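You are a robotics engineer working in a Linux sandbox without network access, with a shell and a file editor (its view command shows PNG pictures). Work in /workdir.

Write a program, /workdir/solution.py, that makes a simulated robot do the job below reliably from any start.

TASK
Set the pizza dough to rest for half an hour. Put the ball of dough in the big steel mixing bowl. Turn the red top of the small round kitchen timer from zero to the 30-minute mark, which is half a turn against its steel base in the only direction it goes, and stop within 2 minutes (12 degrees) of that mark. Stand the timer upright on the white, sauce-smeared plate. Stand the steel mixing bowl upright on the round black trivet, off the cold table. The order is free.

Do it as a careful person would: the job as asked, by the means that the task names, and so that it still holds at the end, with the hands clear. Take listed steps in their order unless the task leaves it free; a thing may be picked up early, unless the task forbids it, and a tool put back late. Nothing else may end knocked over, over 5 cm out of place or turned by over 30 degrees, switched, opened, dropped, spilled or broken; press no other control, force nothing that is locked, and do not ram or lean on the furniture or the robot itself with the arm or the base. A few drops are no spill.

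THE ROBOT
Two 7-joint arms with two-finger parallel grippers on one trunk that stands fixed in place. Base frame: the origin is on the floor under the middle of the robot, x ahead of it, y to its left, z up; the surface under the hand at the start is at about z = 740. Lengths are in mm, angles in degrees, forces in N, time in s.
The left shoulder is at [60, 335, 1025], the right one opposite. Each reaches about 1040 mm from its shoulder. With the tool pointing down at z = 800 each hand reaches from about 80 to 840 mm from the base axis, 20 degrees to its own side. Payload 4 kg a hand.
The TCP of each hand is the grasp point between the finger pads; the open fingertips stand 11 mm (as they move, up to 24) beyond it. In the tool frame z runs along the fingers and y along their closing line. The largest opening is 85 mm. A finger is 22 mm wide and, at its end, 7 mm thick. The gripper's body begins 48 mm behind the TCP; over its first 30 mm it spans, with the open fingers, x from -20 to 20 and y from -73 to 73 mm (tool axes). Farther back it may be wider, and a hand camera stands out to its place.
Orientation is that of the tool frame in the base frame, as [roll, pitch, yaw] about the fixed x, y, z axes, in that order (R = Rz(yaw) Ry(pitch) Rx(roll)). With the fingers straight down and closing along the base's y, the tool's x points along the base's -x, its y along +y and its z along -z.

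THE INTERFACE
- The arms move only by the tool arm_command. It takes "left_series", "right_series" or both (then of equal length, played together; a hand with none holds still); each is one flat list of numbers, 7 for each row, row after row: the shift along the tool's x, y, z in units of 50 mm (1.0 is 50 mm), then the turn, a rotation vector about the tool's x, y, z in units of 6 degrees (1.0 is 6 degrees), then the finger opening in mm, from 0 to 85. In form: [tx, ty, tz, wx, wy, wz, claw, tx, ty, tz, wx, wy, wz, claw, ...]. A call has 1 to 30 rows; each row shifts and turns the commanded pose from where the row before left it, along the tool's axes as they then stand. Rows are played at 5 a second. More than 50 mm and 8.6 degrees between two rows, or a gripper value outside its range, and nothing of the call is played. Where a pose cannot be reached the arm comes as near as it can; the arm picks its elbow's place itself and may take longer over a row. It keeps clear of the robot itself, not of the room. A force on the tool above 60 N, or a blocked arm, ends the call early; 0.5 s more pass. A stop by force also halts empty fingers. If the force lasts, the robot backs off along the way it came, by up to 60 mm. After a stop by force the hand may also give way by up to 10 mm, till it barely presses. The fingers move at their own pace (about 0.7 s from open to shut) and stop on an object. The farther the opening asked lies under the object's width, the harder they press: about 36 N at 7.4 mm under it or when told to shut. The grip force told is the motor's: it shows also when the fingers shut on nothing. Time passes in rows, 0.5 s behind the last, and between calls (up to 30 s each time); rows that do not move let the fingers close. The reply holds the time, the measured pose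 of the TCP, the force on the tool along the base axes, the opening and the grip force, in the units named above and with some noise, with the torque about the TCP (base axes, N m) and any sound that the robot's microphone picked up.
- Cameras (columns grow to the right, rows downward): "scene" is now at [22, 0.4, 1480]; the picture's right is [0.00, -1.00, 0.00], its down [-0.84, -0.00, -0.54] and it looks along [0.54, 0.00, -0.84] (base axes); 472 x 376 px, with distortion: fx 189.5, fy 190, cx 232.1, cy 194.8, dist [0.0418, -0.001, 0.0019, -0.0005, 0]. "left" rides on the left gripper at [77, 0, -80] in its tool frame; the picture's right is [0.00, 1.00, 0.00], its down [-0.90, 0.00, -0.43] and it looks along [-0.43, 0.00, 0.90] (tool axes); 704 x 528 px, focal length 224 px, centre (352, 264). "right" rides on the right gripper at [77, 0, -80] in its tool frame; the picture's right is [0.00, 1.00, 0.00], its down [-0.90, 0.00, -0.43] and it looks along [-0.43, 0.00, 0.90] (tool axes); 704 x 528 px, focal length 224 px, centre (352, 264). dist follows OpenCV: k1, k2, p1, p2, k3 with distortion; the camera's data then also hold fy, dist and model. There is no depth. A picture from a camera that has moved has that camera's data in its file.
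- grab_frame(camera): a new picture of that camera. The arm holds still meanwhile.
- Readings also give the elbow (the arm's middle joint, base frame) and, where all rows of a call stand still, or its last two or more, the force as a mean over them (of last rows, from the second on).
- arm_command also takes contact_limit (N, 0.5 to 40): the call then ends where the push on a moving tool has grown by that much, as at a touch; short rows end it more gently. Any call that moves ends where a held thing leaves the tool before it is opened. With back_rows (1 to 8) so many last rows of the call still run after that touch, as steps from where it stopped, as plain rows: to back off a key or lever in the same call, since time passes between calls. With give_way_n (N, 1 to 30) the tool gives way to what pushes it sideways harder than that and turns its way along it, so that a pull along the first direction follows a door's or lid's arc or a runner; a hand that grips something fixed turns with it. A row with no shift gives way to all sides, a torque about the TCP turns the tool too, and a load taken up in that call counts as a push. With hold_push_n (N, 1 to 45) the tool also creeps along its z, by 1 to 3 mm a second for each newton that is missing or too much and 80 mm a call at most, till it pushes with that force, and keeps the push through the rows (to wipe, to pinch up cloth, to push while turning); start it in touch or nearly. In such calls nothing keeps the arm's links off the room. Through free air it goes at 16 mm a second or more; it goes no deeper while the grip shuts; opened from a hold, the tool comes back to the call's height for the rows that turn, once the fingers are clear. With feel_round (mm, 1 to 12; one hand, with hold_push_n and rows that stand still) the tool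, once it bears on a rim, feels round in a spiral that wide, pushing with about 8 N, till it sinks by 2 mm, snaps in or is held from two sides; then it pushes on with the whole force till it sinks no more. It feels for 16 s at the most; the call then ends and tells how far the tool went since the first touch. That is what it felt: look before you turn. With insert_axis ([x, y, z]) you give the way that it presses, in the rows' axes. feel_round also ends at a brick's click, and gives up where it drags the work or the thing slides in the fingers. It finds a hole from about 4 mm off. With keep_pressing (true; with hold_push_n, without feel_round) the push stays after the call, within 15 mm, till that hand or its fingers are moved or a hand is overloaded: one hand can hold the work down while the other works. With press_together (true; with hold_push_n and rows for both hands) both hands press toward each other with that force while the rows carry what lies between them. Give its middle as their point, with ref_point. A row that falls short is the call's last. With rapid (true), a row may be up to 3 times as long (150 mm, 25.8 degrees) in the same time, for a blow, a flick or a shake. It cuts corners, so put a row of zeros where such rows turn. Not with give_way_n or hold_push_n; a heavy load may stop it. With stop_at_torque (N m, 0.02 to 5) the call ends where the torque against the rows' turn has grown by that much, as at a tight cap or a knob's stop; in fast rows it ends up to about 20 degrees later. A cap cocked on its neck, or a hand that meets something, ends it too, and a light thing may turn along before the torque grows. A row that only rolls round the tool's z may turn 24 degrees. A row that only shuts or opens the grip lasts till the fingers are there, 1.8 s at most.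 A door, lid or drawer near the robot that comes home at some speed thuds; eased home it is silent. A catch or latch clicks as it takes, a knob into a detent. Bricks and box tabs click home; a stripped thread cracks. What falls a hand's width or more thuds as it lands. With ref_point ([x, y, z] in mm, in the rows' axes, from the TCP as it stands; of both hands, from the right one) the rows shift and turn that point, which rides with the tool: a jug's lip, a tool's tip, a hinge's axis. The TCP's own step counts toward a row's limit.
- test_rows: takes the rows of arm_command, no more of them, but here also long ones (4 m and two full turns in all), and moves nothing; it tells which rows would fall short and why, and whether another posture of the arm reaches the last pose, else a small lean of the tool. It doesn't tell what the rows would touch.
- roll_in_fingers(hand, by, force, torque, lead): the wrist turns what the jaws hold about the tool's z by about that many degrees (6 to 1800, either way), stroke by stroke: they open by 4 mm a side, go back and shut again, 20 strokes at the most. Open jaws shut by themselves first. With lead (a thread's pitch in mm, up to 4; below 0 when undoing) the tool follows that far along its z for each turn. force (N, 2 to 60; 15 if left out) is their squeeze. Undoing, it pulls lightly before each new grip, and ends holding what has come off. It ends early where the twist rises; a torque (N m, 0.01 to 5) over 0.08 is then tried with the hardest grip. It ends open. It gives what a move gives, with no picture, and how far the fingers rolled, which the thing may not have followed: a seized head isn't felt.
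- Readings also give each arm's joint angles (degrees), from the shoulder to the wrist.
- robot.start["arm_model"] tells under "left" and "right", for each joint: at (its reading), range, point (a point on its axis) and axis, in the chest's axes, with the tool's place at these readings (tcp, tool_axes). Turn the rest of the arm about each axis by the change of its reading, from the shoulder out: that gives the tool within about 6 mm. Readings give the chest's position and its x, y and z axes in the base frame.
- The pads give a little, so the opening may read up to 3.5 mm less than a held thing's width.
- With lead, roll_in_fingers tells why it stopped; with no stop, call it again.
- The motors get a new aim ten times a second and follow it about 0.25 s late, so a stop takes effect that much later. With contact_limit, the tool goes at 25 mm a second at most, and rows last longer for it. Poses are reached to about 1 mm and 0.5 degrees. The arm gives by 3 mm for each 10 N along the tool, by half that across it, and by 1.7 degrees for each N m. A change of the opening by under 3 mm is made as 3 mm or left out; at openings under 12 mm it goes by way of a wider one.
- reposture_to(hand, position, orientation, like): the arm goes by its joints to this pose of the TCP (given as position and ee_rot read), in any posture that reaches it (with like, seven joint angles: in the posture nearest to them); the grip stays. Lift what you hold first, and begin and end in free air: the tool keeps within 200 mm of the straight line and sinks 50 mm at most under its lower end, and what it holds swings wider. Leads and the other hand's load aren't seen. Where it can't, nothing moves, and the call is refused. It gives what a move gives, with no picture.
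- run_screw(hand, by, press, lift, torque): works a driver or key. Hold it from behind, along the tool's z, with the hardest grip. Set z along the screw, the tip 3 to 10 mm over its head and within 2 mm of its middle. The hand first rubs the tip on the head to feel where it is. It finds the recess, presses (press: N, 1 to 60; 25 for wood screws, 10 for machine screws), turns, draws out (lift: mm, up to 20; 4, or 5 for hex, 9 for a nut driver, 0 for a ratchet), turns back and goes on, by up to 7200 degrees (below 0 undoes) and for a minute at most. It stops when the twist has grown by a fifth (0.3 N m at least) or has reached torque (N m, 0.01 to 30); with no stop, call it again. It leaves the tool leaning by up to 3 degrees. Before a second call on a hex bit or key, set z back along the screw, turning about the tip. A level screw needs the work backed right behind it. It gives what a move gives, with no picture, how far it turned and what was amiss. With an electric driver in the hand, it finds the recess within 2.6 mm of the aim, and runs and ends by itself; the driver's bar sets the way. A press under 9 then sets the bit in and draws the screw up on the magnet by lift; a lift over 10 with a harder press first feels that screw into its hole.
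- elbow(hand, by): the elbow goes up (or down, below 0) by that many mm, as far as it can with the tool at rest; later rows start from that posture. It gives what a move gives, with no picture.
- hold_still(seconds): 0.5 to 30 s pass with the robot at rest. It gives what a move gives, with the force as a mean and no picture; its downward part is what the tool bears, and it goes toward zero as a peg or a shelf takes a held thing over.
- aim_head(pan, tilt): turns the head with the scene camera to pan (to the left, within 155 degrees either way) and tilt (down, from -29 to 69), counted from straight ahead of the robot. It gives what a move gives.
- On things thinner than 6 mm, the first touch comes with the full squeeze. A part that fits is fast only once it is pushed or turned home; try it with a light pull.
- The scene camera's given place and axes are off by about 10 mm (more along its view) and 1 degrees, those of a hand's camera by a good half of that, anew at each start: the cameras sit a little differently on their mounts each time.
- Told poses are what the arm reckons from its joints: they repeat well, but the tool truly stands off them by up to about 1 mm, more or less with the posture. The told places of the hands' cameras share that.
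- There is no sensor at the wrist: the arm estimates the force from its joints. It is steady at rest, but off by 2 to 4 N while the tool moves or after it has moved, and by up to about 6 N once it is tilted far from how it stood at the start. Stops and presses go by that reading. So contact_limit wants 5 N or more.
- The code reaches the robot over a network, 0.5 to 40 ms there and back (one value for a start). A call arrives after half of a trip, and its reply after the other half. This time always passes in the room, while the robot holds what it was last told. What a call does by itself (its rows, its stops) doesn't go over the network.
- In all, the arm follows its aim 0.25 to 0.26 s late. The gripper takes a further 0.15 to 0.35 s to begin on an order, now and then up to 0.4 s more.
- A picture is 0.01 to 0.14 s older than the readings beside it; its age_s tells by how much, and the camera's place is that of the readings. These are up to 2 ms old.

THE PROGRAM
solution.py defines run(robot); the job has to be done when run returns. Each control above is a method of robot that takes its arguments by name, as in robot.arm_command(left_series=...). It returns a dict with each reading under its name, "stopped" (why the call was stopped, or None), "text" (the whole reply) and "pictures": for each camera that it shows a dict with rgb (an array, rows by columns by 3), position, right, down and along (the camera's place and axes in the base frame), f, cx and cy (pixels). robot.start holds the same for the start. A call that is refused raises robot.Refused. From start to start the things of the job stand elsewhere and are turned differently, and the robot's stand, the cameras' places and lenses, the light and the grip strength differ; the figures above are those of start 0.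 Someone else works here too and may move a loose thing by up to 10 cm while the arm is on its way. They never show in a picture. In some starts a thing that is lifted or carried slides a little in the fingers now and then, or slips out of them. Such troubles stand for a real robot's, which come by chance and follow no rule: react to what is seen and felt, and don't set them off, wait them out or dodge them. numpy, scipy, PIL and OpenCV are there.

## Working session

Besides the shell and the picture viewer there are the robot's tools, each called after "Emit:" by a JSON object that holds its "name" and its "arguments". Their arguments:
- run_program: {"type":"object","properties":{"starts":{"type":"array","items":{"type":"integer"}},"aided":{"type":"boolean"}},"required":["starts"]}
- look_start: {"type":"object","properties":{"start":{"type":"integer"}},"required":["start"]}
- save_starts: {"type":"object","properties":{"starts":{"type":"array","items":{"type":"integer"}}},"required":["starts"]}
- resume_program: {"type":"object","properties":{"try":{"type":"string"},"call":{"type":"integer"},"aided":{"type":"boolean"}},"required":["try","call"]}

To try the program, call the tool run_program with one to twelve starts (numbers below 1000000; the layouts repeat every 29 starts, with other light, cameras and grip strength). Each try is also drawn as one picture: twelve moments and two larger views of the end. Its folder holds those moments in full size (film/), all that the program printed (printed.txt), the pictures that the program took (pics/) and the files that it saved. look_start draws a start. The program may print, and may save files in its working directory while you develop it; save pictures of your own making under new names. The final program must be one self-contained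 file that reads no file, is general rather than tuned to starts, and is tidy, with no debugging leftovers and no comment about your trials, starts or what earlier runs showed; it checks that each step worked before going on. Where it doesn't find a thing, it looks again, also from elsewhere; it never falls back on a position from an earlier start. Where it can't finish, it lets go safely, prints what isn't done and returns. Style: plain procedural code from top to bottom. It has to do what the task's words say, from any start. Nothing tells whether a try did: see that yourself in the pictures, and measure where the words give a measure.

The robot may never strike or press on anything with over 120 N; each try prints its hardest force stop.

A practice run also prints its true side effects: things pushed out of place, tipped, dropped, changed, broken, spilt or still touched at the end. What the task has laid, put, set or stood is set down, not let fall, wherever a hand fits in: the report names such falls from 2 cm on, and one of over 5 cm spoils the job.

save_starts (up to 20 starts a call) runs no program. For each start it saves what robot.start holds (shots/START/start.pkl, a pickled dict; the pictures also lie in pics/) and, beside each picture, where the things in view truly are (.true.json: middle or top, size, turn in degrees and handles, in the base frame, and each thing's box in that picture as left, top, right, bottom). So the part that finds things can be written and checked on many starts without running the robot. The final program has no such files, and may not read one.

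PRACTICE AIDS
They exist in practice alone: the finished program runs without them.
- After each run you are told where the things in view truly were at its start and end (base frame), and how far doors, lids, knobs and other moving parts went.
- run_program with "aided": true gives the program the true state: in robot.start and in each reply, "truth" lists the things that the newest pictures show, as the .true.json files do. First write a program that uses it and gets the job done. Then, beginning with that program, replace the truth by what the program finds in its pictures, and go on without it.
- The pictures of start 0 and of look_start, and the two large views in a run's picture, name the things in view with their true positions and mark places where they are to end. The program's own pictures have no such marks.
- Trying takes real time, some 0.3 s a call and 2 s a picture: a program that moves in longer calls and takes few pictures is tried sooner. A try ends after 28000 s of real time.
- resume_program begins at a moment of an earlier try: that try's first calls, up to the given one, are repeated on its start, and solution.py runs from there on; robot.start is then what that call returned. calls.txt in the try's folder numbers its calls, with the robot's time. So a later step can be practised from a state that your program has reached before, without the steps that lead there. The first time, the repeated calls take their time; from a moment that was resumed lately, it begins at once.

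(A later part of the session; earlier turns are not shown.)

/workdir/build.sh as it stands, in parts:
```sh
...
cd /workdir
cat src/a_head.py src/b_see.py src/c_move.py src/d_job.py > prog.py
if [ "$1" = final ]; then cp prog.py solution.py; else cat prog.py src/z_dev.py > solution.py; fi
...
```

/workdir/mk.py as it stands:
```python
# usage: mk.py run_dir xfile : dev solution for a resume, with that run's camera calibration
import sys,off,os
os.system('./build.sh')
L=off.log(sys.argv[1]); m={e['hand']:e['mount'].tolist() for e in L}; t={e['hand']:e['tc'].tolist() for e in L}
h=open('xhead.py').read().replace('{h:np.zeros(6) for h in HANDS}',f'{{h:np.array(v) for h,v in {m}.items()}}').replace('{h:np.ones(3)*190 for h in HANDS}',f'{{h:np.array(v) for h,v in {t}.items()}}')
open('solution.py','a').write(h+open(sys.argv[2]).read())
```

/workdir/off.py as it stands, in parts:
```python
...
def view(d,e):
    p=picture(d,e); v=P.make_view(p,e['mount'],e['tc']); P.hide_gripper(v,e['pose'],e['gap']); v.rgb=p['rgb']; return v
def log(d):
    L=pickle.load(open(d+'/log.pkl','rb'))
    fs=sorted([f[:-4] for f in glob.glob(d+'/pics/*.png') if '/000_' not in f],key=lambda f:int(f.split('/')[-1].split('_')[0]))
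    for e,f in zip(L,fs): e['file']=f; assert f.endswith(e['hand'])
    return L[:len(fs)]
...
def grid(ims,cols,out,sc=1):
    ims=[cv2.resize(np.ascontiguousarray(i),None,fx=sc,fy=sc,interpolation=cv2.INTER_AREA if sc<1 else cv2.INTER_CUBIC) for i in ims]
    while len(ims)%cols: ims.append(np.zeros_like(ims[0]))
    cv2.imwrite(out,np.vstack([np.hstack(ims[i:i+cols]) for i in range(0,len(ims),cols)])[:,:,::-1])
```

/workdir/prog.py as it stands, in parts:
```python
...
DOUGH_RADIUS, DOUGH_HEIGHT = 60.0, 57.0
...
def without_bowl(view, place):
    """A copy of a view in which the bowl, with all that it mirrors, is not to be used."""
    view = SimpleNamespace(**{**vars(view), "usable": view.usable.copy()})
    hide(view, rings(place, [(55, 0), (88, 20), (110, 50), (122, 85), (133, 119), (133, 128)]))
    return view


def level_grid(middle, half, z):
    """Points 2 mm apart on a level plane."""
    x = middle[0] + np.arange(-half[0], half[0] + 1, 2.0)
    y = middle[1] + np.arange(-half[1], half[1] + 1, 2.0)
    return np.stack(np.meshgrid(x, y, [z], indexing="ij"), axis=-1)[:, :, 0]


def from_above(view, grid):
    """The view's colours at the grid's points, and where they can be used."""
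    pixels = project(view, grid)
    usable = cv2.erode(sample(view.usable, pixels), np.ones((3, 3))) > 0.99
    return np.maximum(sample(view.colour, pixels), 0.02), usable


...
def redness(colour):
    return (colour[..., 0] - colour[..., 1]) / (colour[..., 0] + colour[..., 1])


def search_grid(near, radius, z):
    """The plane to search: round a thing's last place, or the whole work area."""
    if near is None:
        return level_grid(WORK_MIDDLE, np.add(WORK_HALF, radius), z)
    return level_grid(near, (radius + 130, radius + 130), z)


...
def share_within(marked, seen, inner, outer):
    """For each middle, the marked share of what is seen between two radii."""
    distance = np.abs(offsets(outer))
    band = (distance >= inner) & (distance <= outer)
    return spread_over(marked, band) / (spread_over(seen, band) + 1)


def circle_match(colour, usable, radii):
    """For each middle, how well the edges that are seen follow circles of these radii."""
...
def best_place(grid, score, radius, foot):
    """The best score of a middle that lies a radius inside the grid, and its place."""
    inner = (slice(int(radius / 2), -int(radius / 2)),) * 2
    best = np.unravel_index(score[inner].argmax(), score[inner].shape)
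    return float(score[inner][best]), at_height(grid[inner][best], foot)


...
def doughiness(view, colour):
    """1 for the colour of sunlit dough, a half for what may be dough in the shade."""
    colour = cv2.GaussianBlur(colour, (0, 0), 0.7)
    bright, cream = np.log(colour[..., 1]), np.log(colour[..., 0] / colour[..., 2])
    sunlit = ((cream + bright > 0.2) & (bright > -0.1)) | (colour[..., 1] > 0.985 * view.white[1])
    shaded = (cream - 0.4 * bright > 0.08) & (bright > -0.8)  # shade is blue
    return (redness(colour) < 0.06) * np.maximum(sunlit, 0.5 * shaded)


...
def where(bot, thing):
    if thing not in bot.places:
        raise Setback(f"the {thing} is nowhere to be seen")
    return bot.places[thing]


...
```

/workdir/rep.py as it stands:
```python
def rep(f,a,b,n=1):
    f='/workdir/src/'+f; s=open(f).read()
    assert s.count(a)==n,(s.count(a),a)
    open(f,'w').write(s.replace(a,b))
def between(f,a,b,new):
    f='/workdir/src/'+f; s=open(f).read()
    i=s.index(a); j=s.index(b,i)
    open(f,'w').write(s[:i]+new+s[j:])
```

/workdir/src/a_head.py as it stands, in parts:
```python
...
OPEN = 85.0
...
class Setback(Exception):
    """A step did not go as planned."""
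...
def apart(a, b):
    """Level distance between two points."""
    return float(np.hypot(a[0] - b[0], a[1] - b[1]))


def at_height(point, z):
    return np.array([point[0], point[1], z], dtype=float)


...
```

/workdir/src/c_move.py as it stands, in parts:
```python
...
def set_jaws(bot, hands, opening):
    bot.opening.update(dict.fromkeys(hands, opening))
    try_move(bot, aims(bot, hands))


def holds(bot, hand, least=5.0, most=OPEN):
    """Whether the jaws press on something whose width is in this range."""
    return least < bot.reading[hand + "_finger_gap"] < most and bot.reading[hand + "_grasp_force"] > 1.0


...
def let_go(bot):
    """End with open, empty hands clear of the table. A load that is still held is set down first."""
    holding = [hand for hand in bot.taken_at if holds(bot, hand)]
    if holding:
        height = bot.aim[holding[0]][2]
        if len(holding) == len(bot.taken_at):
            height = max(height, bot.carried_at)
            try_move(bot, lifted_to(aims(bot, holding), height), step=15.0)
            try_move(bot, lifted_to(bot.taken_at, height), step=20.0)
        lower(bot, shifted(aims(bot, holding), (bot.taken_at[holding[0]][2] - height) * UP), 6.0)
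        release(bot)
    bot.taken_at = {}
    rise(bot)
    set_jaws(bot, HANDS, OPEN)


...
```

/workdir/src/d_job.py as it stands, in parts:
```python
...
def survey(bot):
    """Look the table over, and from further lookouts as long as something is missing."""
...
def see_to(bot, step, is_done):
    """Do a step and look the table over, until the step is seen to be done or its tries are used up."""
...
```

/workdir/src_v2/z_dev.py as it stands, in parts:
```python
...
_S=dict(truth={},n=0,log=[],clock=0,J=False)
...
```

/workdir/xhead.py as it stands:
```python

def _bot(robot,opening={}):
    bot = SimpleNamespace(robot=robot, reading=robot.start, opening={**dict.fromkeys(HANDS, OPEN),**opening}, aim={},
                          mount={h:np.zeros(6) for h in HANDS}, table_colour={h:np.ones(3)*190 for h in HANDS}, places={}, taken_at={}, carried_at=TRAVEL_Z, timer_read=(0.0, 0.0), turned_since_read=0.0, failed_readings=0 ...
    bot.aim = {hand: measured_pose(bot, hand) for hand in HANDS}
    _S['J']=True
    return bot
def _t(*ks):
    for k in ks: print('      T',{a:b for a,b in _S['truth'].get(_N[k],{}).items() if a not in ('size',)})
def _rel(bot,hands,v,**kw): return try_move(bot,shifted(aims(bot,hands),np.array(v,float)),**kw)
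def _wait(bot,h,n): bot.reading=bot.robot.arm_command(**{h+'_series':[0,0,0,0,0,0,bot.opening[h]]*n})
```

```bash
cd /workdir && python - <<'E'
from rep import rep
rep('c_move.py','''    holding = [hand for hand in bot.taken_at if holds(bot, hand)]
''','''    bot.reading = bot.robot.hold_still(seconds=0.5)  # jaws that have lost their load finish shutting
    holding = [hand for hand in bot.taken_at if holds(bot, hand)]
''',1)
E
grep -v "^     " runs/029_start123/printed.txt | awk '{print $1,$2,$3}' | tr '\n' ';' | cut -c1-3000
cat > x8.py <<'E'
def _drop(bot,hand):
    o=bot.opening[hand]; set_jaws(bot,[hand],OPEN if _S['what']=='dough' else 50.); 
    if _S['what']=='bowl': _rel(bot,[hand],(0,0,45))
    set_jaws(bot,[hand],o)
    if _S['what']=='bowl': _rel(bot,[hand],(0,0,-10))
_move=move
def move(bot,goals,**kw):
    w=_sys._getframe(1).f_code.co_name
    if w=='carry_over' and _S.get('what') is None:
        _S['what']='dough'; _move(bot,{h:bot.aim[h]+0.2*(g-bot.aim[h]) for h,g in goals.items()},**kw); _drop(bot,'left'); raise Setback('injected')
    if w=='put_bowl_on_trivet' and _S.get('what')=='dough':
        _S['what']='bowl'; _move(bot,{h:bot.aim[h]+0.5*(g-bot.aim[h]) for h,g in goals.items()},**kw); _drop(bot,'left'); raise Setback('injected')
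    _move(bot,goals,**kw)
def _run(robot):
    bot=_bot(robot); _S['J']=False
    survey(bot); see_to(bot,put_dough_in_bowl,dough_is_in_bowl); see_to(bot,put_bowl_on_trivet,bowl_is_on_trivet); _t('bowl','trivet','dough')
E
python mk.py runs/029_start123 x8.py
```

```text
#1 t7.7 untwist;#2 t14.3 untwist;#3 t16.6 survey;#6 t20.3 travel<close_in<put_timer_on_plate;#7 t23.0 travel<close_in<put_timer_on_plate;#9 t27.0 close_in<put_timer_on_plate;#11 t30.4 close_in<put_timer_on_plate;#13 t31.2 close_in<put_timer_on_plate;#14 t33.0 set_jaws<take_hold<put_timer_on_plate;#15 t34.5 lift<put_timer_on_plate;#17 t37.8 carry_over<put_timer_on_plate;#19 t41.0 lower<put_timer_on_plate;#20 t42.1 set_jaws<release<put_timer_on_plate;#21 t43.9 rise<release<put_timer_on_plate;#22 t45.5 survey;#25 t48.3 travel<close_in<put_dough_in_bowl;#26 t52.1 travel<close_in<put_dough_in_bowl;#28 t54.9 close_in<put_dough_in_bowl;#30 t57.5 close_in<put_dough_in_bowl;#31 t60.2 put_dough_in_bowl;#32 t62.6 set_jaws<take_hold<put_dough_in_bowl;#33 t63.3 set_jaws<put_dough_in_bowl;#34 t64.6 draw<put_dough_in_bowl;#35 t65.7 draw<put_dough_in_bowl;#36 t68.2 lift<put_dough_in_bowl;#37 t71.7 carry_over<put_dough_in_bowl;#39 t73.3 put_dough_in_bowl;#40 t75.5 put_dough_in_bowl;#41 t77.0 set_jaws<release<put_dough_in_bowl;#42 t78.7 rise<release<put_dough_in_bowl;#43 t81.3 survey;#46 t83.7 travel<close_in<set_timer;#47 t85.3 travel<close_in<set_timer;#49 t89.3 close_in<set_timer;#51 t91.9 close_in<set_timer;#53 t92.7 close_in<set_timer;#54 t94.6 turn_cap<set_timer;#55 t95.4 turn_cap<set_timer;#56 t97.2 set_jaws<turn_cap<set_timer;#57 t98.7 turn_cap<set_timer;#58 t104.2 turn_cap<set_timer;#59 t106.0 set_jaws<turn_cap<set_timer;#60 t107.8 rise<turn_cap<set_timer;#61 t108.5 rise<turn_cap<set_timer;#62 t109.2 travel<close_in<set_timer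;#63 t112.5 travel<close_in<set_timer;#65 t116.5 close_in<set_timer;#67 t119.1 close_in<set_timer;#69 t119.9 close_in<set_timer;#70 t122.5 read_timer<set_timer;#72 t123.9 read_timer<set_timer;#74 t125.2 read_timer<set_timer;#76 t126.7 read_timer<set_timer;#78 t128.1 read_timer<set_timer;#80 t129.5 read_timer<set_timer;#82 t131.5 rise<survey;#83 t137.2 survey;#86 t142.2 untwist;#87 t146.7 travel<close_in<put_bowl_on_trivet;#90 t150.0 close_in<put_bowl_on_trivet;#93 t153.2 close_in<put_bowl_on_trivet;#94 t154.6 set_jaws<take_hold<put_bowl_on_trivet;#95 t156.1 lift<put_bowl_on_trivet;#96 t159.6 put_bowl_on_trivet;#98 t160.8 put_bowl_on_trivet;#100 t163.2 put_bowl_on_trivet;#101 t165.8 lower<put_bowl_on_trivet;#102 t168.4 set_jaws<release<put_bowl_on_trivet;#103 t169.7 rise<release<put_bowl_on_trivet;#104 t173.6 survey;Done: the dough;Done: the timer;Done: the timer;Done: the bowl;END clock 173.6;
```

Emit:
{"name": "resume_program", "arguments": {"try": "029_start123", "call": 23, "aided": true}}

```text
start 123: the program ran to its end; ended at 204 s after 105 calls; force stops 0; side effects: none; picture: runs/030_start123/film.png
truly, at the start (base frame, mm): dough ball middle [820.0, 0.0, 765.0]; steel mixing bowl middle [768.0, 270.0, 802.0], turned 97.0 degrees; dial middle [463.0, 103.0, 788.0], turned to 0.0 degrees (shut 0.0, open 355.0); kitchen timer middle [463.0, 103.0, 757.0], turned -108.0 degrees; side plate middle [497.0, -208.0, 750.0], turned -96.0 degrees; trivet middle [789.0, -174.0, 749.0], turned 5.0 degrees
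truly, at the end (base frame, mm): dough ball middle [814.0, 52.0, 765.0]; steel mixing bowl middle [788.0, -168.0, 820.0], turned 98.0 degrees; dial middle [500.0, -209.0, 794.0], turned to 0.0 degrees (shut 0.0, open 355.0); kitchen timer middle [500.0, -209.0, 763.0], turned -139.0 degrees; side plate middle [497.0, -208.0, 750.0], turned -96.0 degrees; trivet middle [789.0, -174.0, 749.0], turned 5.0 degrees; kitchen scale tare button middle [704.0, -425.0, 759.0], slid to -0.0 (shut 0.0, open 2.0); kitchen scale middle [790.0, -370.0, 749.0], turned -90.0 degrees
truly, parts that move: dial turns from 0 (shut) to 355 (open) degrees: 0 at the start, 0 to 0 on the way, 0 at the end; kitchen scale tare button slides from 0 (shut) to 2 (open) mm: -0 at the start, -0 to -0 on the way, -0 at the end
```

```bash
cd /workdir && grep -v "^     [bpt][a-z]* #" runs/030_start123/printed.txt | sed -e 's/F\[[^]]*\]//g' -e 's/the force on the tool changed.*/TOUCH/' | cut -c1-200 | sed -n 14,200p
```

```text
#13 t66.0 draw<put_dough_in_bowl L [823.1  -4.1 790.2]  gap 20.7/18.2 T[819.0, -2.0, 772.0]/
#14 t67.8 draw<put_dough_in_bowl L [794.5   6.7 789.8]  gap 20.3/12.2 T[791.0, 9.0, 769.0]/
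#15 t70.1 lift<put_dough_in_bowl L [794.4   7.  942.4]  gap 19.9/11.2 T[791.0, 9.0, 918.0]/
#16 t71.7 carry_over<put_dough_in_bowl L [789.2  59.6 940.9]  gap 16.0/17.3 T[785.0, 61.0, 915.0]/
#17 t73.2 set_jaws<carry_over<put_dough_in_bowl L [789.1  59.7 941.3]  gap 85.0/0.0 T[814.0, 52.0, 766.0]/
#18 t74.8 set_jaws<carry_over<put_dough_in_bowl L [789.1  59.7 941.2]  gap 12.9/0.1 T[814.0, 52.0, 766.0]/
Setback in put_dough_in_bowl: injected
#19 t75.8 let_go
#20 t77.5 set_jaws<let_go L [789.1  59.7 941.3]  gap 85.0/0.0 R [ 449.8 -429.9 1060.6]  gap 85.0/0.1
#21 t80.2 survey L [ 480.3  260.1 1078.4]  gap 85.0/0.0 R [ 480.1 -260.3 1080.7]  gap 85.0/0.0
     bowl_holds_dough -> False 
     dough #22l 0.44 [ 834. -322.  740.] err [  20. -374.] LOW
     dough #23r 0.67 [830.  40. 740.] err [ 16. -12.] 
#24 t83.2 travel<close_in<put_dough_in_bowl R [ 449.8 -429.5 1059.8]  gap 85.0/0.1 T[814.0, 52.0, 765.0]/
#25 t86.9 travel<close_in<put_dough_in_bowl L [830.4  40.7 929.4]  gap 85.0/0.0 T[814.0, 52.0, 765.0]/
     dough #26l 0.47 [834.  50. 740.] err [20. -2.] 
#27 t89.8 close_in<put_dough_in_bowl L [833.5  50.1 876.6]  gap 85.0/0.0 T[814.0, 52.0, 765.0]/
     dough #28l 0.41 [826.  38. 740.] err [ 12. -14.] LOW
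Setback in put_dough_in_bowl: the dough is no longer where it was
#29 t90.9 let_go
#30 t92.0 rise<let_go L [833.3  49.8 930. ]  gap 85.0/0.1
#31 t92.7 set_jaws<let_go L [833.6  49.9 930.1]  gap 85.0/0.1 R [ 450.  -429.1 1059.9]  gap 85.0/0.0
#32 t96.3 survey L [ 480.5  257.4 1080.5]  gap 85.0/0.0 R [ 480.  -259.5 1080.1]  gap 85.0/0.1
     bowl_holds_dough -> False 
     dough #33l 0.55 [ 834. -324.  740.] err [  20. -376.] 
     dough #34r 0.69 [830.  42. 740.] err [ 16. -10.] 
#35 t99.8 travel<close_in<put_dough_in_bowl R [ 451.3 -429.  1059.3]  gap 85.0/0.0 T[814.0, 52.0, 765.0]/
#36 t102.7 travel<close_in<put_dough_in_bowl L [831.   42.8 930.8]  gap 85.0/0.1 T[814.0, 52.0, 765.0]/
     dough #37l 0.51 [804.  52. 740.] err [-10.   0.] 
Setback in put_dough_in_bowl: the dough is no longer where it was
#38 t103.8 let_go
#39 t105.2 set_jaws<let_go L [829.5  43.6 930. ]  gap 85.0/0.1 R [ 451.  -428.7 1059.5]  gap 85.0/0.1
#40 t108.8 survey L [ 479.4  260.6 1080. ]  gap 85.0/0.0 R [ 480.5 -258.9 1080. ]  gap 85.0/0.1
     bowl_holds_dough -> False 
     dough #41l 0.49 [ 834. -316.  740.] err [  20. -368.] 
     dough #42r 0.70 [830.  40. 740.] err [ 16. -12.] 
#43 t112.3 travel<close_in<put_dough_in_bowl R [ 450.7 -429.2 1059.1]  gap 85.0/0.1 T[814.0, 52.0, 765.0]/
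#44 t116.1 travel<close_in<put_dough_in_bowl L [830.1  41.6 930.3]  gap 85.0/0.0 T[814.0, 52.0, 765.0]/
     dough #45l 0.49 [804.  50. 740.] err [-10.  -2.] 
Setback in put_dough_in_bowl: the dough is no longer where it was
#46 t117.1 let_go
#47 t117.8 set_jaws<let_go L [829.9  41.7 929.8]  gap 85.0/0.0 R [ 450.6 -429.4 1059. ]  gap 85.0/0.1
#48 t121.5 survey L [ 480.1  259.7 1080.5]  gap 85.0/0.1 R [ 480.  -259.7 1079.7]  gap 85.0/0.0
     bowl_holds_dough -> False 
     dough #49l 0.45 [798.  62. 740.] err [-16.  10.] LOW
     dough #50r 0.69 [830.  42. 740.] err [ 16. -10.] 
     lift_needed -> 84.0 
#51 t125.6 travel<close_in<put_bowl_on_trivet L [731.4 406.1 929.4]  gap 60.5/0.1 R [730.1 131.5 928.9]  gap 60.5/0.1 T[768.0, 270.0, 802.0]/0
#54 t128.8 close_in<put_bowl_on_trivet L [728.7 409.2 886.2]  gap 60.5/0.1 R [728.9 133.5 887.1]  gap 60.5/0.0 T[768.0, 270.0, 802.0]/0
#57 t132.8 close_in<put_bowl_on_trivet L [768.7 386.5 843.6]  gap 60.5/0.0 R [769.1 146.2 844.1]  gap 60.5/0.1 T[768.0, 270.0, 802.0]/0
#58 t134.3 set_jaws<take_hold<put_bowl_on_trivet L [767.7 388.2 844.3]  gap 20.7/37.0 R [769.3 144.  844.5]  gap 17.9/38.1 T[767.0, 267.0, 805.0]/3
#59 t136.7 lift<put_bowl_on_trivet L [769.4 389.  927. ]  gap 19.9/36.8 R [769.2 145.5 927.3]  gap 17.9/38.6 T[766.0, 268.0, 888.0]/4
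#60 t138.8 put_bowl_on_trivet L [776.  261.9 926.7]  gap 19.1/38.0 R [776.2  18.1 928.5]  gap 17.9/38.2 T[773.0, 141.0, 888.0]/4
#61 t140.1 set_jaws<put_bowl_on_trivet L [776.  258.3 927.6]  gap 49.5/0.1 T[773.0, 141.0, 887.0]/4
#62 t141.0 put_bowl_on_trivet L [775.7 258.9 972.6]  gap 49.5/0.1 T[774.0, 141.0, 887.0]/4
#63 t142.6 set_jaws<put_bowl_on_trivet L [776.6 264.8 972.6]  gap 7.0/39.1 T[775.0, 136.0, 890.0]/4
#64 t143.3 put_bowl_on_trivet L [777.1 264.3 964.5]  gap 7.0/38.5 T[774.0, 134.0, 884.0]/3
Setback in put_bowl_on_trivet: injected
#65 t144.3 let_go
#66 t145.4 let_go L [776.8 263.9 965.7]  gap 7.4/38.6 R [778.9  10.2 956.5]  gap 19.9/38.9
#67 t147.3 let_go L [769.4 391.4 965.6]  gap 7.4/38.9 R [772.4 137.8 956.3]  gap 20.3/38.4
#68 t153.2 lower<let_go L [770.3 391.4 872.4]  gap 7.4/38.9 R [773.  137.7 861.1]  gap 19.9/38.5 stopped in row 26 (left hand): TOUCH
#69 t154.5 lower<let_go L [770.7 391.6 873. ]  gap 7.4/38.7 R [772.6 137.6 859.2]  gap 19.1/38.4 stopped in row 4 (left hand): TOUCH
     lower -> 21.017155521093514 
#70 t156.2 set_jaws<release<let_go L [770.6 391.9 872. ]  gap 85.0/0.1 R [773.1 137.4 860.8]  gap 85.0/0.0
#71 t157.4 rise<release<let_go L [770.5 392.2 928.6]  gap 85.0/0.1 R [772.1 136.8 931.1]  gap 85.0/0.0
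#72 t158.1 set_jaws<let_go L [771.4 392.  928.9]  gap 85.0/0.0 R [772.5 137.2 931.7]  gap 85.0/0.0
#73 t162.1 survey L [ 480.   259.5 1079.2]  gap 85.0/0.0 R [ 481.  -258.2 1081.2]  gap 85.0/0.0
     bowl_holds_dough -> False 
     dough #74l 0.44 [ 834. -324.  740.] err [  20. -376.] LOW
     dough #75r 0.67 [830.  40. 740.] err [ 16. -12.] 
     lift_needed -> 84.0 
#76 t166.8 travel<close_in<put_bowl_on_trivet L [730.8 386.7 930.2]  gap 60.5/0.1 R [732.  108.1 931.3]  gap 60.5/0.1 T[770.0, 249.0, 802.0]/0
#79 t170.0 close_in<put_bowl_on_trivet L [731.5 390.3 888. ]  gap 60.5/0.1 R [732.6 110.8 888.7]  gap 60.5/0.0 T[770.0, 249.0, 802.0]/0
#82 t173.2 close_in<put_bowl_on_trivet L [770.  373.9 845.4]  gap 60.5/0.1 R [770.9 130.2 845.7]  gap 60.5/0.0 T[770.0, 249.0, 802.0]/0
#83 t174.9 set_jaws<take_hold<put_bowl_on_trivet L [770.9 374.5 845.2]  gap 18.7/38.4 R [768.4 131.7 843.6]  gap 17.2/38.2 T[764.0, 255.0, 805.0]/4
#84 t177.2 lift<put_bowl_on_trivet L [770.5 375.4 929. ]  gap 18.7/38.9 R [768.2 132.2 927.3]  gap 17.2/38.7 T[764.0, 256.0, 889.0]/4
#85 t180.5 put_bowl_on_trivet L [784.4 134.4 931.1]  gap 17.9/38.6 R [ 780.5 -108.4  929.4]  gap 17.2/38.1 T[778.0, 15.0, 891.0]/4
#87 t181.5 put_bowl_on_trivet L [785.9 100.4 930.4]  gap 17.9/38.8 R [ 781.8 -142.8  929.1]  gap 17.2/38.8 T[779.0, -19.0, 891.0]/4
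#89 t183.9 put_bowl_on_trivet L [787.  -51.1 930.7]  gap 17.9/38.8 R [ 782.8 -293.9  929.4]  gap 17.2/38.6 T[780.0, -170.0, 891.0]/5
#90 t186.6 lower<put_bowl_on_trivet L [786.6 -51.2 898. ]  gap 17.9/39.1 R [ 782.5 -294.4  895.5]  gap 16.0/38.7 T[780.0, -170.0, 858.0]/5 stopped in row 11 (left hand): TOUCH
#91 t189.9 lower<put_bowl_on_trivet L [786.6 -49.7 861.3]  gap 17.9/38.5 R [ 785.8 -292.6  863.1]  gap 17.2/39.1 T[781.0, -170.0, 824.0]/4 stopped in row 13 (right hand): TOUCH
     lower -> -0.8828444789065202 
#92 t191.4 set_jaws<release<put_bowl_on_trivet L [787.1 -49.8 861.1]  gap 60.8/0.0 R [ 785.6 -293.1  863.2]  gap 60.1/0.0 T[788.0, -168.0, 820.0]/0
#93 t192.6 rise<release<put_bowl_on_trivet L [786.4 -49.8 929.1]  gap 60.8/0.1 R [ 785.3 -295.2  930.2]  gap 60.1/0.0 T[788.0, -168.0, 820.0]/0
#94 t195.7 survey L [ 480.9  261.4 1078.5]  gap 85.0/0.0 R [ 480.5 -260.2 1080.7]  gap 85.0/0.0
     bowl_holds_dough -> False 
     dough #95l 0.49 [798.  66. 740.] err [-16.  14.] 
     dough #96r 0.56 [796.  52. 740.] err [-18.   0.] 
#97 t198.5 survey L [ 400.   200.9 1079.2]  gap 85.0/0.1 R [ 399.8 -200.6 1081.1]  gap 85.0/0.1
     bowl_holds_dough -> False 
     dough #98l 0.40 [ 588. -196.  740.] err [-226. -248.] LOW
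     dough #99r 0.57 [ 724. -404.  740.] err [ -90. -456.] 
#100 t201.1 survey L [ 589.9  181.  1070. ]  gap 85.0/0.0 R [ 590.  -179.4 1069.7]  gap 85.0/0.0
     bowl_holds_dough -> False 
     dough #101l 0.49 [800.  58. 740.] err [-14.   6.] 
     dough #102r 0.57 [ 838. -400.  740.] err [  24. -452.] 
#103 t204.0 survey L [ 470.8  402.  1058.9]  gap 85.0/0.1 R [ 470.8 -399.9 1060.7]  gap 85.0/0.0
     bowl_holds_dough -> False 
     dough #104l 0.61 [796.  66. 740.] err [-18.  14.] 
     dough #105r 0.36 [ 834. -396.  740.] err [  20. -448.] LOW
      T {'name': 'steel mixing bowl', 'centre': [788.0, -168.0, 820.0], 'yaw': 98.0, 'tilt': 0, 'foot_top_z': [758.0, 883.0]}
      T {'name': 'trivet', 'centre': [789.0, -174.0, 749.0], 'yaw': 5.0, 'tilt': 0, 'foot_top_z': [740.0, 758.0]}
      T {'name': 'dough ball', 'centre': [814.0, 52.0, 765.0], 'corners': [[886.0, 49.0, 757.0], [775.0, 108.0, 765.0], [743.0, 51.0, 763.0], [864.0, -2.0, 760.0]], 'top_z': 816.0}
END clock 204.0 calls 105 cpu 10.1
                                                                                                                                                                                                        
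```

```bash
cd /workdir && python - <<'E'
import off,prog as P,numpy as np,cv2
d='runs/030_start123'
import pickle,glob
L=pickle.load(open(d+'/log.pkl','rb'))
fs=sorted([f[:-4] for f in glob.glob(d+'/pics/*.png') if '/000_' not in f],key=lambda f:int(f.split('/')[-1].split('_')[0]))
print(len(L),len(fs),[f.split('/')[-1] for f in fs[:14]],[(e['n'],e['hand']) for e in L[:10]])
fs=fs[-len(L):]
for e,f in zip(L,fs): e['file']=f; assert f.endswith(e['hand'])
ims=[];top=[]
for e in L:
    if e['n'] in (22,23,26,28):
        v=off.view(d,e); ims.append(v.rgb)
        g=P.level_grid((814,52),(140,140),768); c,u=P.from_above(v,g); m=P.doughiness(v,c)*u
        top+= [np.clip(c*170,0,255).astype(np.uint8)[::-1,::-1],np.repeat((m*255).astype(np.uint8)[::-1,::-1,None],3,2)]
off.grid(ims,2,'/tmp/a.png',0.9); off.grid(top,4,'/tmp/b.png',2)
E
```

```text
36 37 ['030_left', '033_left', '034_right', '038_left', '040_left', '058_left', '059_right', '063_left', '066_left', '072_left', '073_right', '077_left', '082_left', '083_right'] [(2, 'left'), (3, 'right'), (6, 'left'), (8, 'left'), (22, 'left'), (23, 'right'), (26, 'left'), (28, 'left'), (33, 'left'), (34, 'right')]
```

View /tmp/a.png

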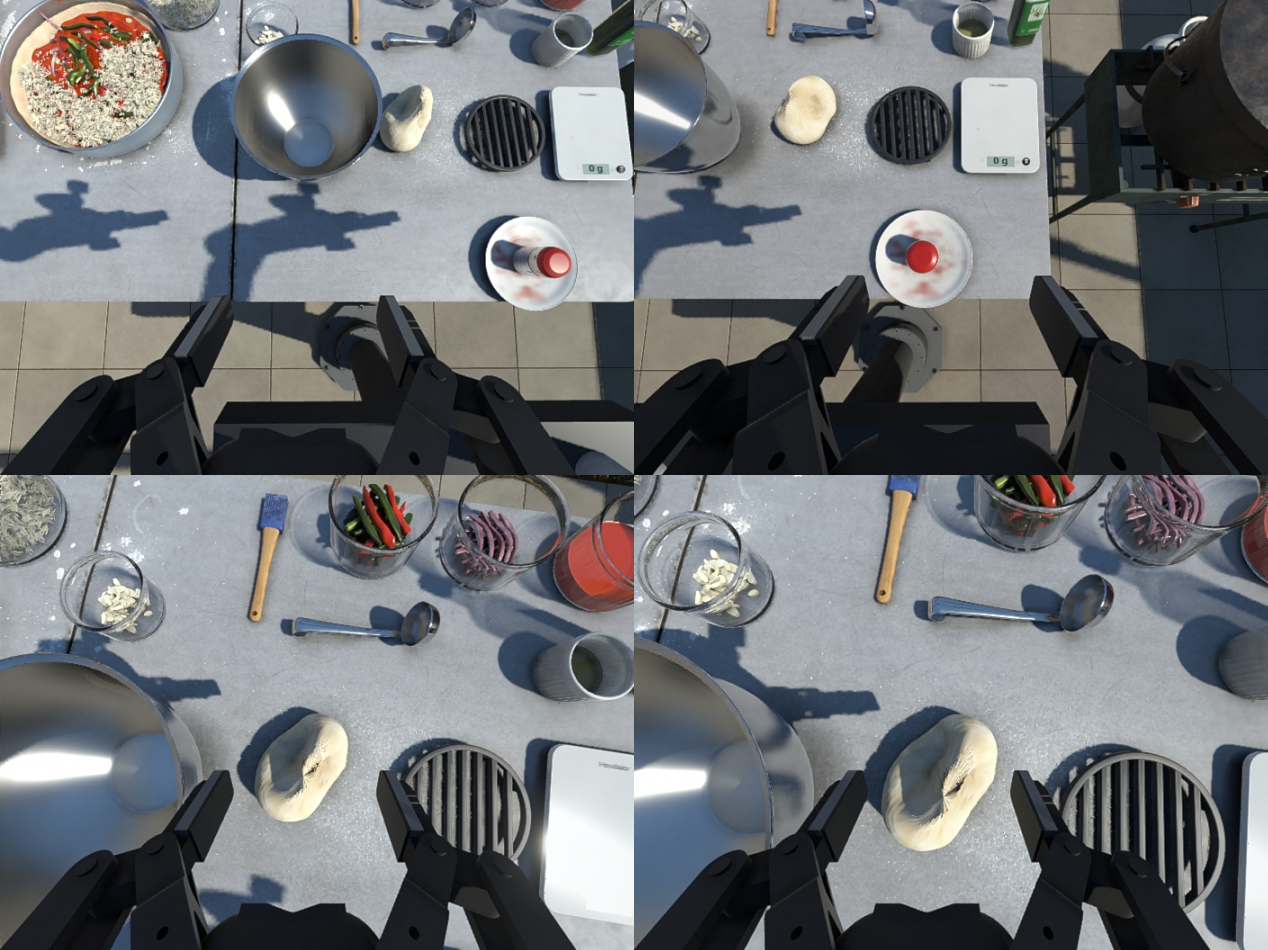

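View /tmp/b.png

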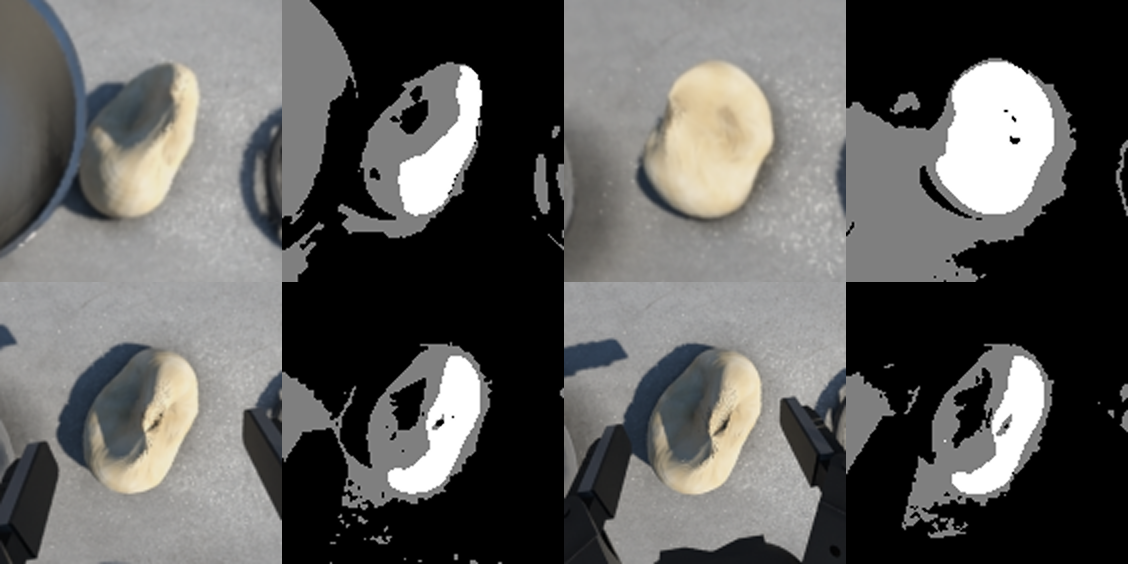

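```bash
cd /workdir && python - <<'E'
s=open('off.py').read()
s=s.replace("    for e,f in zip(L,fs): e['file']=f","    fs=fs[-len(L):]\n    for e,f in zip(L,fs): e['file']=f")
open('off.py','w').write(s)
E
cat > dd.py <<'E'
import off,prog as P,numpy as np,glob,pickle,sys,os
from multiprocessing import Pool
def one(d):
    out=[]
    try: L=off.log(d)
    except Exception as e: return out
    for e in L:
        t=e['truth'].get('dough ball'); b=e['truth'].get('steel mixing bowl')
        if not t or not b: continue
        if not (e['who']=='survey' or e['who']=='close_in<put_dough_in_bowl'): continue
        inb=P.apart(t['centre'],b['centre'])<60
        out.append(dict(d=d,e=e,t=None if inb else np.array(t['centre']),bowl=P.at_height(b['centre'],b['centre'][2]-62),near=e['who']!='survey',odd=t.get('top_z',0)>802))
    return out
if __name__=='__main__':
    ds=sorted(d for d in glob.glob('runs/*') if d[5:8] in ('016','017','026','029') or d[5:8]>='030')
    S=sum(map(one,ds),[]); pickle.dump(S,open('/tmp/dough.pkl','wb')); print(len(S),sum(s['t'] is not None for s in S),sum(s['near'] for s in S),os.cpu_count())
E
python dd.py; python - <<'E'
import off,prog as P,numpy as np,pickle
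S=pickle.load(open('/tmp/dough.pkl','rb')); top=[];seen=set()
for s in S:
    k=(s['d'],s['e']['hand'])
    if s['t'] is None or k in seen or s['d'][5:8]=='016': continue
    seen.add(k); v=off.view(s['d'],s['e'])
    for p in (s['t'],(790,s['t'][1]-400)):
        g=P.level_grid(p,(80,80),768); c,u=P.from_above(v,g); top.append(np.clip(c*170,0,255).astype(np.uint8)[::-1,::-1])
off.grid(top,14,'/tmp/b.png',1.2)
E
```

```text
542 278 84 2
```

View /tmp/b.png

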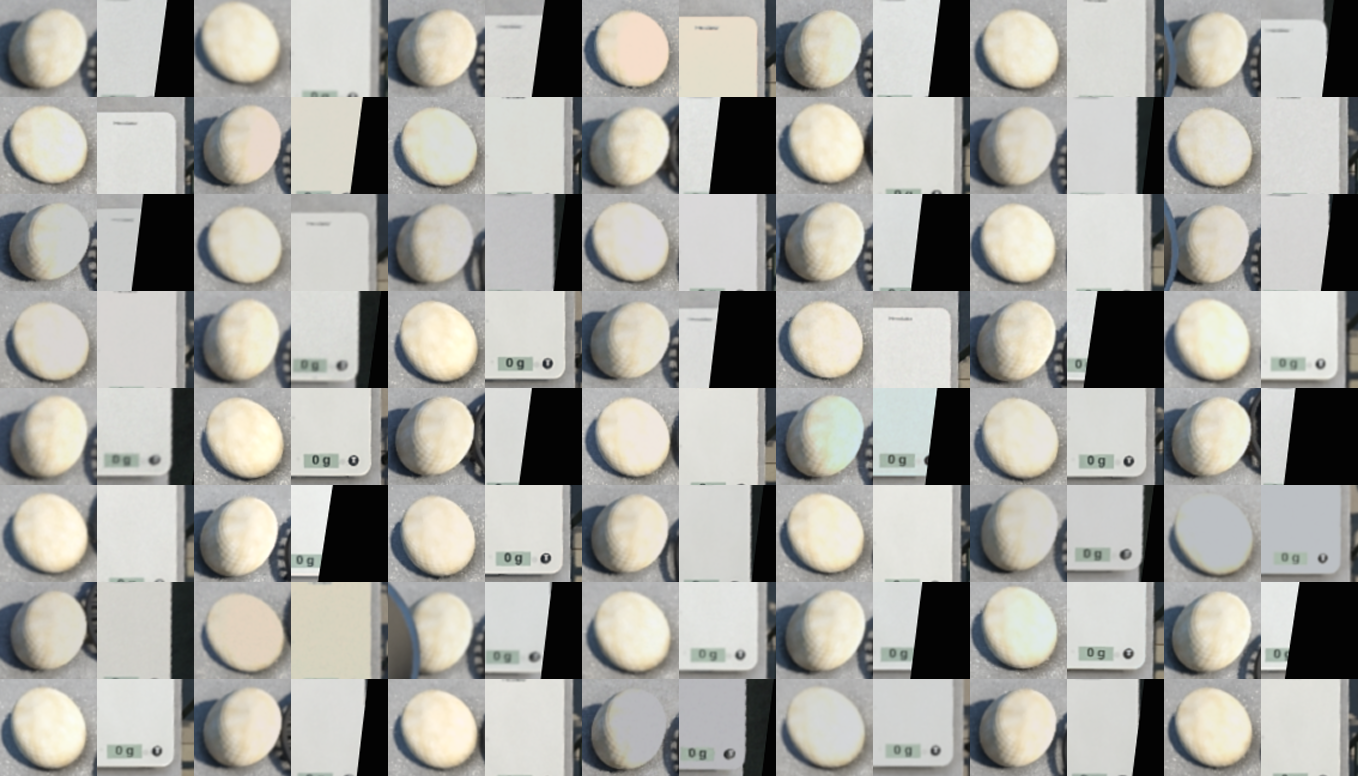

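```bash
cd /workdir && cat > dv.py <<'E'
import off,prog as P,numpy as np,pickle,cv2,sys
from prog import *
from multiprocessing import Pool
cv2.setNumThreads(1)
def dough2(view, colour):
    colour = cv2.GaussianBlur(colour, (0, 0), 0.7)
    bright, cream = np.log(colour[..., 1]), np.log(colour[..., 0] / colour[..., 2])
    sure = ((cream + np.maximum(bright, -0.05) > 0.2) & (bright > -0.9)) | (colour[..., 1] > 0.985 * view.white[1])
    shaded = (cream - 0.4 * bright > 0.08) & (bright > -0.8)
    return (redness(colour) < np.maximum(0.06, 0.25 * cream)) * np.maximum(sure, 0.5 * shaded)
def one(s):
    v=without_bowl(off.view(s['d'],s['e']),s['bowl'])
    grid=search_grid(s['t'] if s['near'] else None,DOUGH_RADIUS,740+DOUGH_HEIGHT/2); colour,usable=from_above(v,grid)
    ol=circle_match(colour,usable,(DOUGH_RADIUS-2,DOUGH_RADIUS+2)); seen=usable+.2; out={}
    def blob(f,gap=0):
        d=usable*f(v,colour)+.1
        return share_within(d,seen,0,DOUGH_RADIUS)-share_within(d,seen,DOUGH_RADIUS+gap,DOUGH_RADIUS+30+gap)
    b1,b2=blob(doughiness),blob(dough2)
    for k,sc in dict(old=b1+.5*ol,new=b2+.5*ol,blob=b2,sq=b2+np.maximum(ol,0)**2,q=b2+.25*ol,sm=b2+cv2.GaussianBlur(ol,(0,0),3)).items():
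        if s['t'] is None: out[k]=(np.nan,np.nan,best_place(grid,sc,60,740)[0]); continue
        far=np.hypot(*(grid[...,:2]-s['t'][:2]).transpose(2,0,1))>70
        a,p=best_place(grid,np.where(far,-1,sc),60,740); out[k]=(a,apart(p,s['t']),best_place(grid,np.where(far,sc,-1),60,740)[0])
    return out
if __name__=='__main__':
    S=pickle.load(open('/tmp/dough.pkl','rb')); S=[s for i,s in enumerate(S) if s['t'] is not None or i%3==0]
    R=Pool(2).map(one,S); np.set_printoptions(precision=2,suppress=True,linewidth=200)
    for k in R[0]:
        a=np.array([r[k] for r in R]); print(k)
        for nm,m in dict(far=[not s['near'] and not s['odd'] for s in S],near=[s['near'] and not s['odd'] for s in S],oddfar=[not s['near'] and s['odd'] for s in S],oddnear=[s['near'] and s['odd'] for s in S]).items():
            x=a[np.array(m)]; print('  ',nm,np.isfinite(x[:,0]).sum(),'score',np.nanpercentile(x[:,0],[0,5,50]),'err',np.nanpercentile(x[:,1],[50,95,100]),'false',np.percentile(x[:,2],[50,95,100]))
E
python dv.py
```

```text
old
   far 176 score [0.53 0.74 0.84] err [ 4.  10.  20.4] false [0.45 0.58 0.64]
   near 80 score [0.6  0.81 0.95] err [2.   4.47 6.32] false [0.25 0.3  0.31]
   oddfar 18 score [-0.    0.15  0.49] err [19.43 69.88 70.  ] false [0.44 0.59 0.76]
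   oddnear 4 score [0.41 0.42 0.48] err [14.32 19.85 20.1 ] false [0.24 0.26 0.26]
new
   far 176 score [0.53 0.74 0.84] err [ 4.  10.  20.4] false [0.46 0.58 0.64]
   near 80 score [0.6  0.81 0.95] err [2.   4.47 6.32] false [0.25 0.3  0.31]
   oddfar 18 score [-0.    0.15  0.49] err [19.43 69.88 70.  ] false [0.44 0.59 0.76]
   oddnear 4 score [0.42 0.43 0.48] err [14.32 19.85 20.1 ] false [0.24 0.26 0.26]
blob
   far 176 score [0.35 0.57 0.61] err [ 6.   14.21 25.3 ] false [0.37 0.48 0.5 ]
   near 80 score [0.37 0.56 0.68] err [ 2.83  8.34 14.14] false [0.23 0.29 0.29]
   oddfar 18 score [-0.    0.15  0.34] err [20.   69.88 70.  ] false [0.36 0.48 0.53]
   oddnear 4 score [0.3  0.31 0.37] err [ 9.51 16.24 17.2 ] false [0.2  0.21 0.21]
sq
   far 176 score [0.48 0.7  0.83] err [ 4.47  9.21 18.44] false [0.4  0.51 0.58]
   near 80 score [0.61 0.82 0.98] err [2.83 4.47 6.  ] false [0.23 0.29 0.29]
   oddfar 18 score [-0.    0.15  0.43] err [18.87 69.88 70.  ] false [0.39 0.55 0.75]
   oddnear 4 score [0.36 0.37 0.43] err [19.22 21.7  22.  ] false [0.2  0.22 0.22]
q
   far 176 score [0.44 0.65 0.73] err [ 4.24 14.21 20.4 ] false [0.41 0.52 0.57]
   near 80 score [0.48 0.69 0.81] err [2.   4.47 6.32] false [0.23 0.28 0.3 ]
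   oddfar 18 score [-0.    0.15  0.4 ] err [19.43 69.88 70.  ] false [0.39 0.53 0.64]
   oddnear 4 score [0.36 0.37 0.43] err [10.2  17.2  18.44] false [0.22 0.23 0.23]
sm
   far 176 score [0.61 0.84 0.97] err [ 4.24 10.05 18.87] false [0.53 0.67 0.74]
   near 80 score [0.72 0.94 1.07] err [4.   6.02 7.21] false [0.27 0.38 0.41]
   oddfar 18 score [-0.    0.15  0.61] err [19.33 69.88 70.  ] false [0.52 0.67 0.92]
   oddnear 4 score [0.5  0.51 0.57] err [16.49 16.49 16.49] false [0.26 0.29 0.29]
```

```bash
cd /workdir && python - <<'E'
import off,prog as P,numpy as np,pickle
np.set_printoptions(linewidth=220)
S=[s for s in pickle.load(open('/tmp/dough.pkl','rb')) if s['odd'] and s['t'] is not None]
print([(s['d'][5:],s['e']['n']) for s in S])
s=[s for s in S if s['near']][0]; v=off.view(s['d'],s['e'])
c,u=P.from_above(v,P.level_grid(s['t'],(100,100),768)); c=c[::-1,::-1]
for r in (35,50,65):
    x=c[r,::4]; print('bright',(100*np.log(x[:,1])).astype(int)); print('cream ',(100*np.log(x[:,0]/x[:,2])).astype(int)); print('red   ',(100*P.redness(x)).astype(int))
E
```

```text
[('030_start123', 22), ('030_start123', 23), ('030_start123', 26), ('030_start123', 28), ('030_start123', 33), ('030_start123', 34), ('030_start123', 37), ('030_start123', 41), ('030_start123', 42), ('030_start123', 45), ('030_start123', 49), ('030_start123', 50), ('030_start123', 74), ('030_start123', 75), ('030_start123', 95), ('030_start123', 96), ('030_start123', 98), ('030_start123', 99), ('030_start123', 101), ('030_start123', 102), ('030_start123', 104), ('030_start123', 105)]
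bright [ -12  -11   -9  -13 -103 -113 -123 -133  -74  -82  -85  -94 -101  -71  -62   23   23   26   28   28  -17   -7   -7   -2    1    6]
cream  [  2   1   2   2 -41 -49 -51 -49  -4 -17 -17 -25 -15  -2   1  21  20  26  19  20   6   3   1   2   2   1]
red    [  0   0   0   0 -10 -12 -13 -12  -2  -6  -6  -8  -5  -1   0   3   2   3   2   2   0   0   0   0   0   0]
bright [ -23  -14   -9 -122 -123 -130  -56  -20  -73  -74  -88  -86  -75   21    5   -5   12   19   26   -2   -6   -5   -6   -2    1    2]
cream  [  3   3   2 -50 -49 -48   5  16 -18 -17  -7   1   3  24  31  40  33  30  22  16   4   2   3   2   1   3]
red    [  0   0   0 -13 -12 -12   0   2  -5  -6  -3  -1   0   3   5   6   5   4   3   2   0   0   0   0   0   0]
bright [-151 -155  -12  -48 -129 -133  -81  -25  -23  -74  -72  -61  -47   18   24   25   29    9  -18   -5   -5   -2    1    1    2   -3]
cream  [  2   0   4  -4 -49 -45   0  23  15 -15 -21  -6   1  17  27  24  18  12   5   4   3   2   2   2   1   1]
red    [  0   0   0   0 -12 -11  -1   3   2  -4  -6  -2   0   2   4   3   2   1   0   0   0   0   0   0   0   0]
```

```bash
cd /workdir && python - <<'E'
s=open('dv.py').read()
a=s.index('    sure = ('); b=s.index('def one(s)')
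s=s[:a]+'''    sunlit = ((cream + bright > 0.2) & (bright > -0.1)) | (colour[..., 1] > 0.985 * view.white[1])
    shaded = np.clip(4 * (cream - 0.4 * bright - 0.04), 0, 0.8) * (bright > -1.05)
    return (redness(colour) < 0.08) * np.maximum(sunlit, shaded)
'''+s[b:]
s=s.replace("sm=b2+cv2.GaussianBlur(ol,(0,0),3)","sm=b2+cv2.GaussianBlur(ol,(0,0),3),sm2=b2+cv2.GaussianBlur(ol,(0,0),6)")
s=s.replace("if s['t'] is not None or i%3==0]","if (s['t'] is not None or i%3==0) and not (s['odd'] and s['e']['n']>94)]")
open('dv.py','w').write(s)
E
python dv.py
```

```text
old
   far 176 score [0.53 0.74 0.84] err [ 4.  10.  20.4] false [0.45 0.58 0.64]
   near 80 score [0.6  0.81 0.95] err [2.   4.47 6.32] false [0.25 0.3  0.31]
   oddfar 10 score [0.4  0.4  0.56] err [18.87 20.69 21.26] false [0.44 0.56 0.59]
   oddnear 4 score [0.41 0.42 0.48] err [14.32 19.85 20.1 ] false [0.24 0.26 0.26]
new
   far 176 score [0.51 0.7  0.82] err [ 4.47 10.05 14.56] false [0.48 0.57 0.64]
   near 80 score [0.65 0.81 0.92] err [2.   4.47 6.  ] false [0.27 0.37 0.41]
   oddfar 10 score [0.48 0.49 0.59] err [19.43 21.45 22.63] false [0.47 0.55 0.59]
   oddnear 4 score [0.51 0.52 0.56] err [10.   10.17 10.2 ] false [0.22 0.25 0.25]
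blob
   far 176 score [0.33 0.5  0.58] err [ 5.66 14.83 32.56] false [0.39 0.47 0.52]
   near 80 score [0.4  0.56 0.65] err [2.   4.47 7.21] false [0.23 0.28 0.29]
   oddfar 10 score [0.39 0.39 0.45] err [21.54 22.8  22.8 ] false [0.37 0.45 0.47]
   oddnear 4 score [0.4  0.41 0.44] err [4.47 7.47 8.  ] false [0.18 0.21 0.21]
sq
   far 176 score [0.46 0.67 0.8 ] err [ 4.47 10.   12.81] false [0.42 0.51 0.58]
   near 80 score [0.65 0.82 0.95] err [2.   4.47 6.  ] false [0.25 0.32 0.35]
   oddfar 10 score [0.42 0.43 0.53] err [20.   21.71 22.63] false [0.42 0.49 0.53]
   oddnear 4 score [0.45 0.46 0.5 ] err [10.  18.5 20. ] false [0.19 0.22 0.22]
q
   far 176 score [0.42 0.6  0.7 ] err [ 4.47 11.31 22.8 ] false [0.43 0.51 0.57]
   near 80 score [0.52 0.68 0.78] err [2.   4.02 6.32] false [0.24 0.3  0.33]
   oddfar 10 score [0.44 0.44 0.52] err [20.3  20.96 21.26] false [0.42 0.49 0.53]
   oddnear 4 score [0.46 0.46 0.5 ] err [ 9.12 10.   10.  ] false [0.2  0.23 0.23]
sm
   far 176 score [0.61 0.8  0.94] err [ 4.47 11.31 12.81] false [0.56 0.66 0.73]
   near 80 score [0.76 0.93 1.03] err [2.83 4.47 6.32] false [0.33 0.49 0.52]
   oddfar 10 score [0.51 0.53 0.67] err [20.49 22.98 24.08] false [0.53 0.64 0.67]
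   oddnear 4 score [0.6  0.6  0.63] err [12.06 16.44 16.49] false [0.24 0.27 0.28]
sm2
   far 176 score [0.53 0.72 0.84] err [ 5.66 11.66 14.42] false [0.51 0.6  0.67]
   near 80 score [0.63 0.81 0.91] err [2.   4.47 6.  ] false [0.31 0.46 0.47]
   oddfar 10 score [0.46 0.48 0.61] err [17.55 21.16 21.63] false [0.49 0.56 0.62]
   oddnear 4 score [0.56 0.56 0.6 ] err [3.41 5.98 6.32] false [0.23 0.28 0.28]
```

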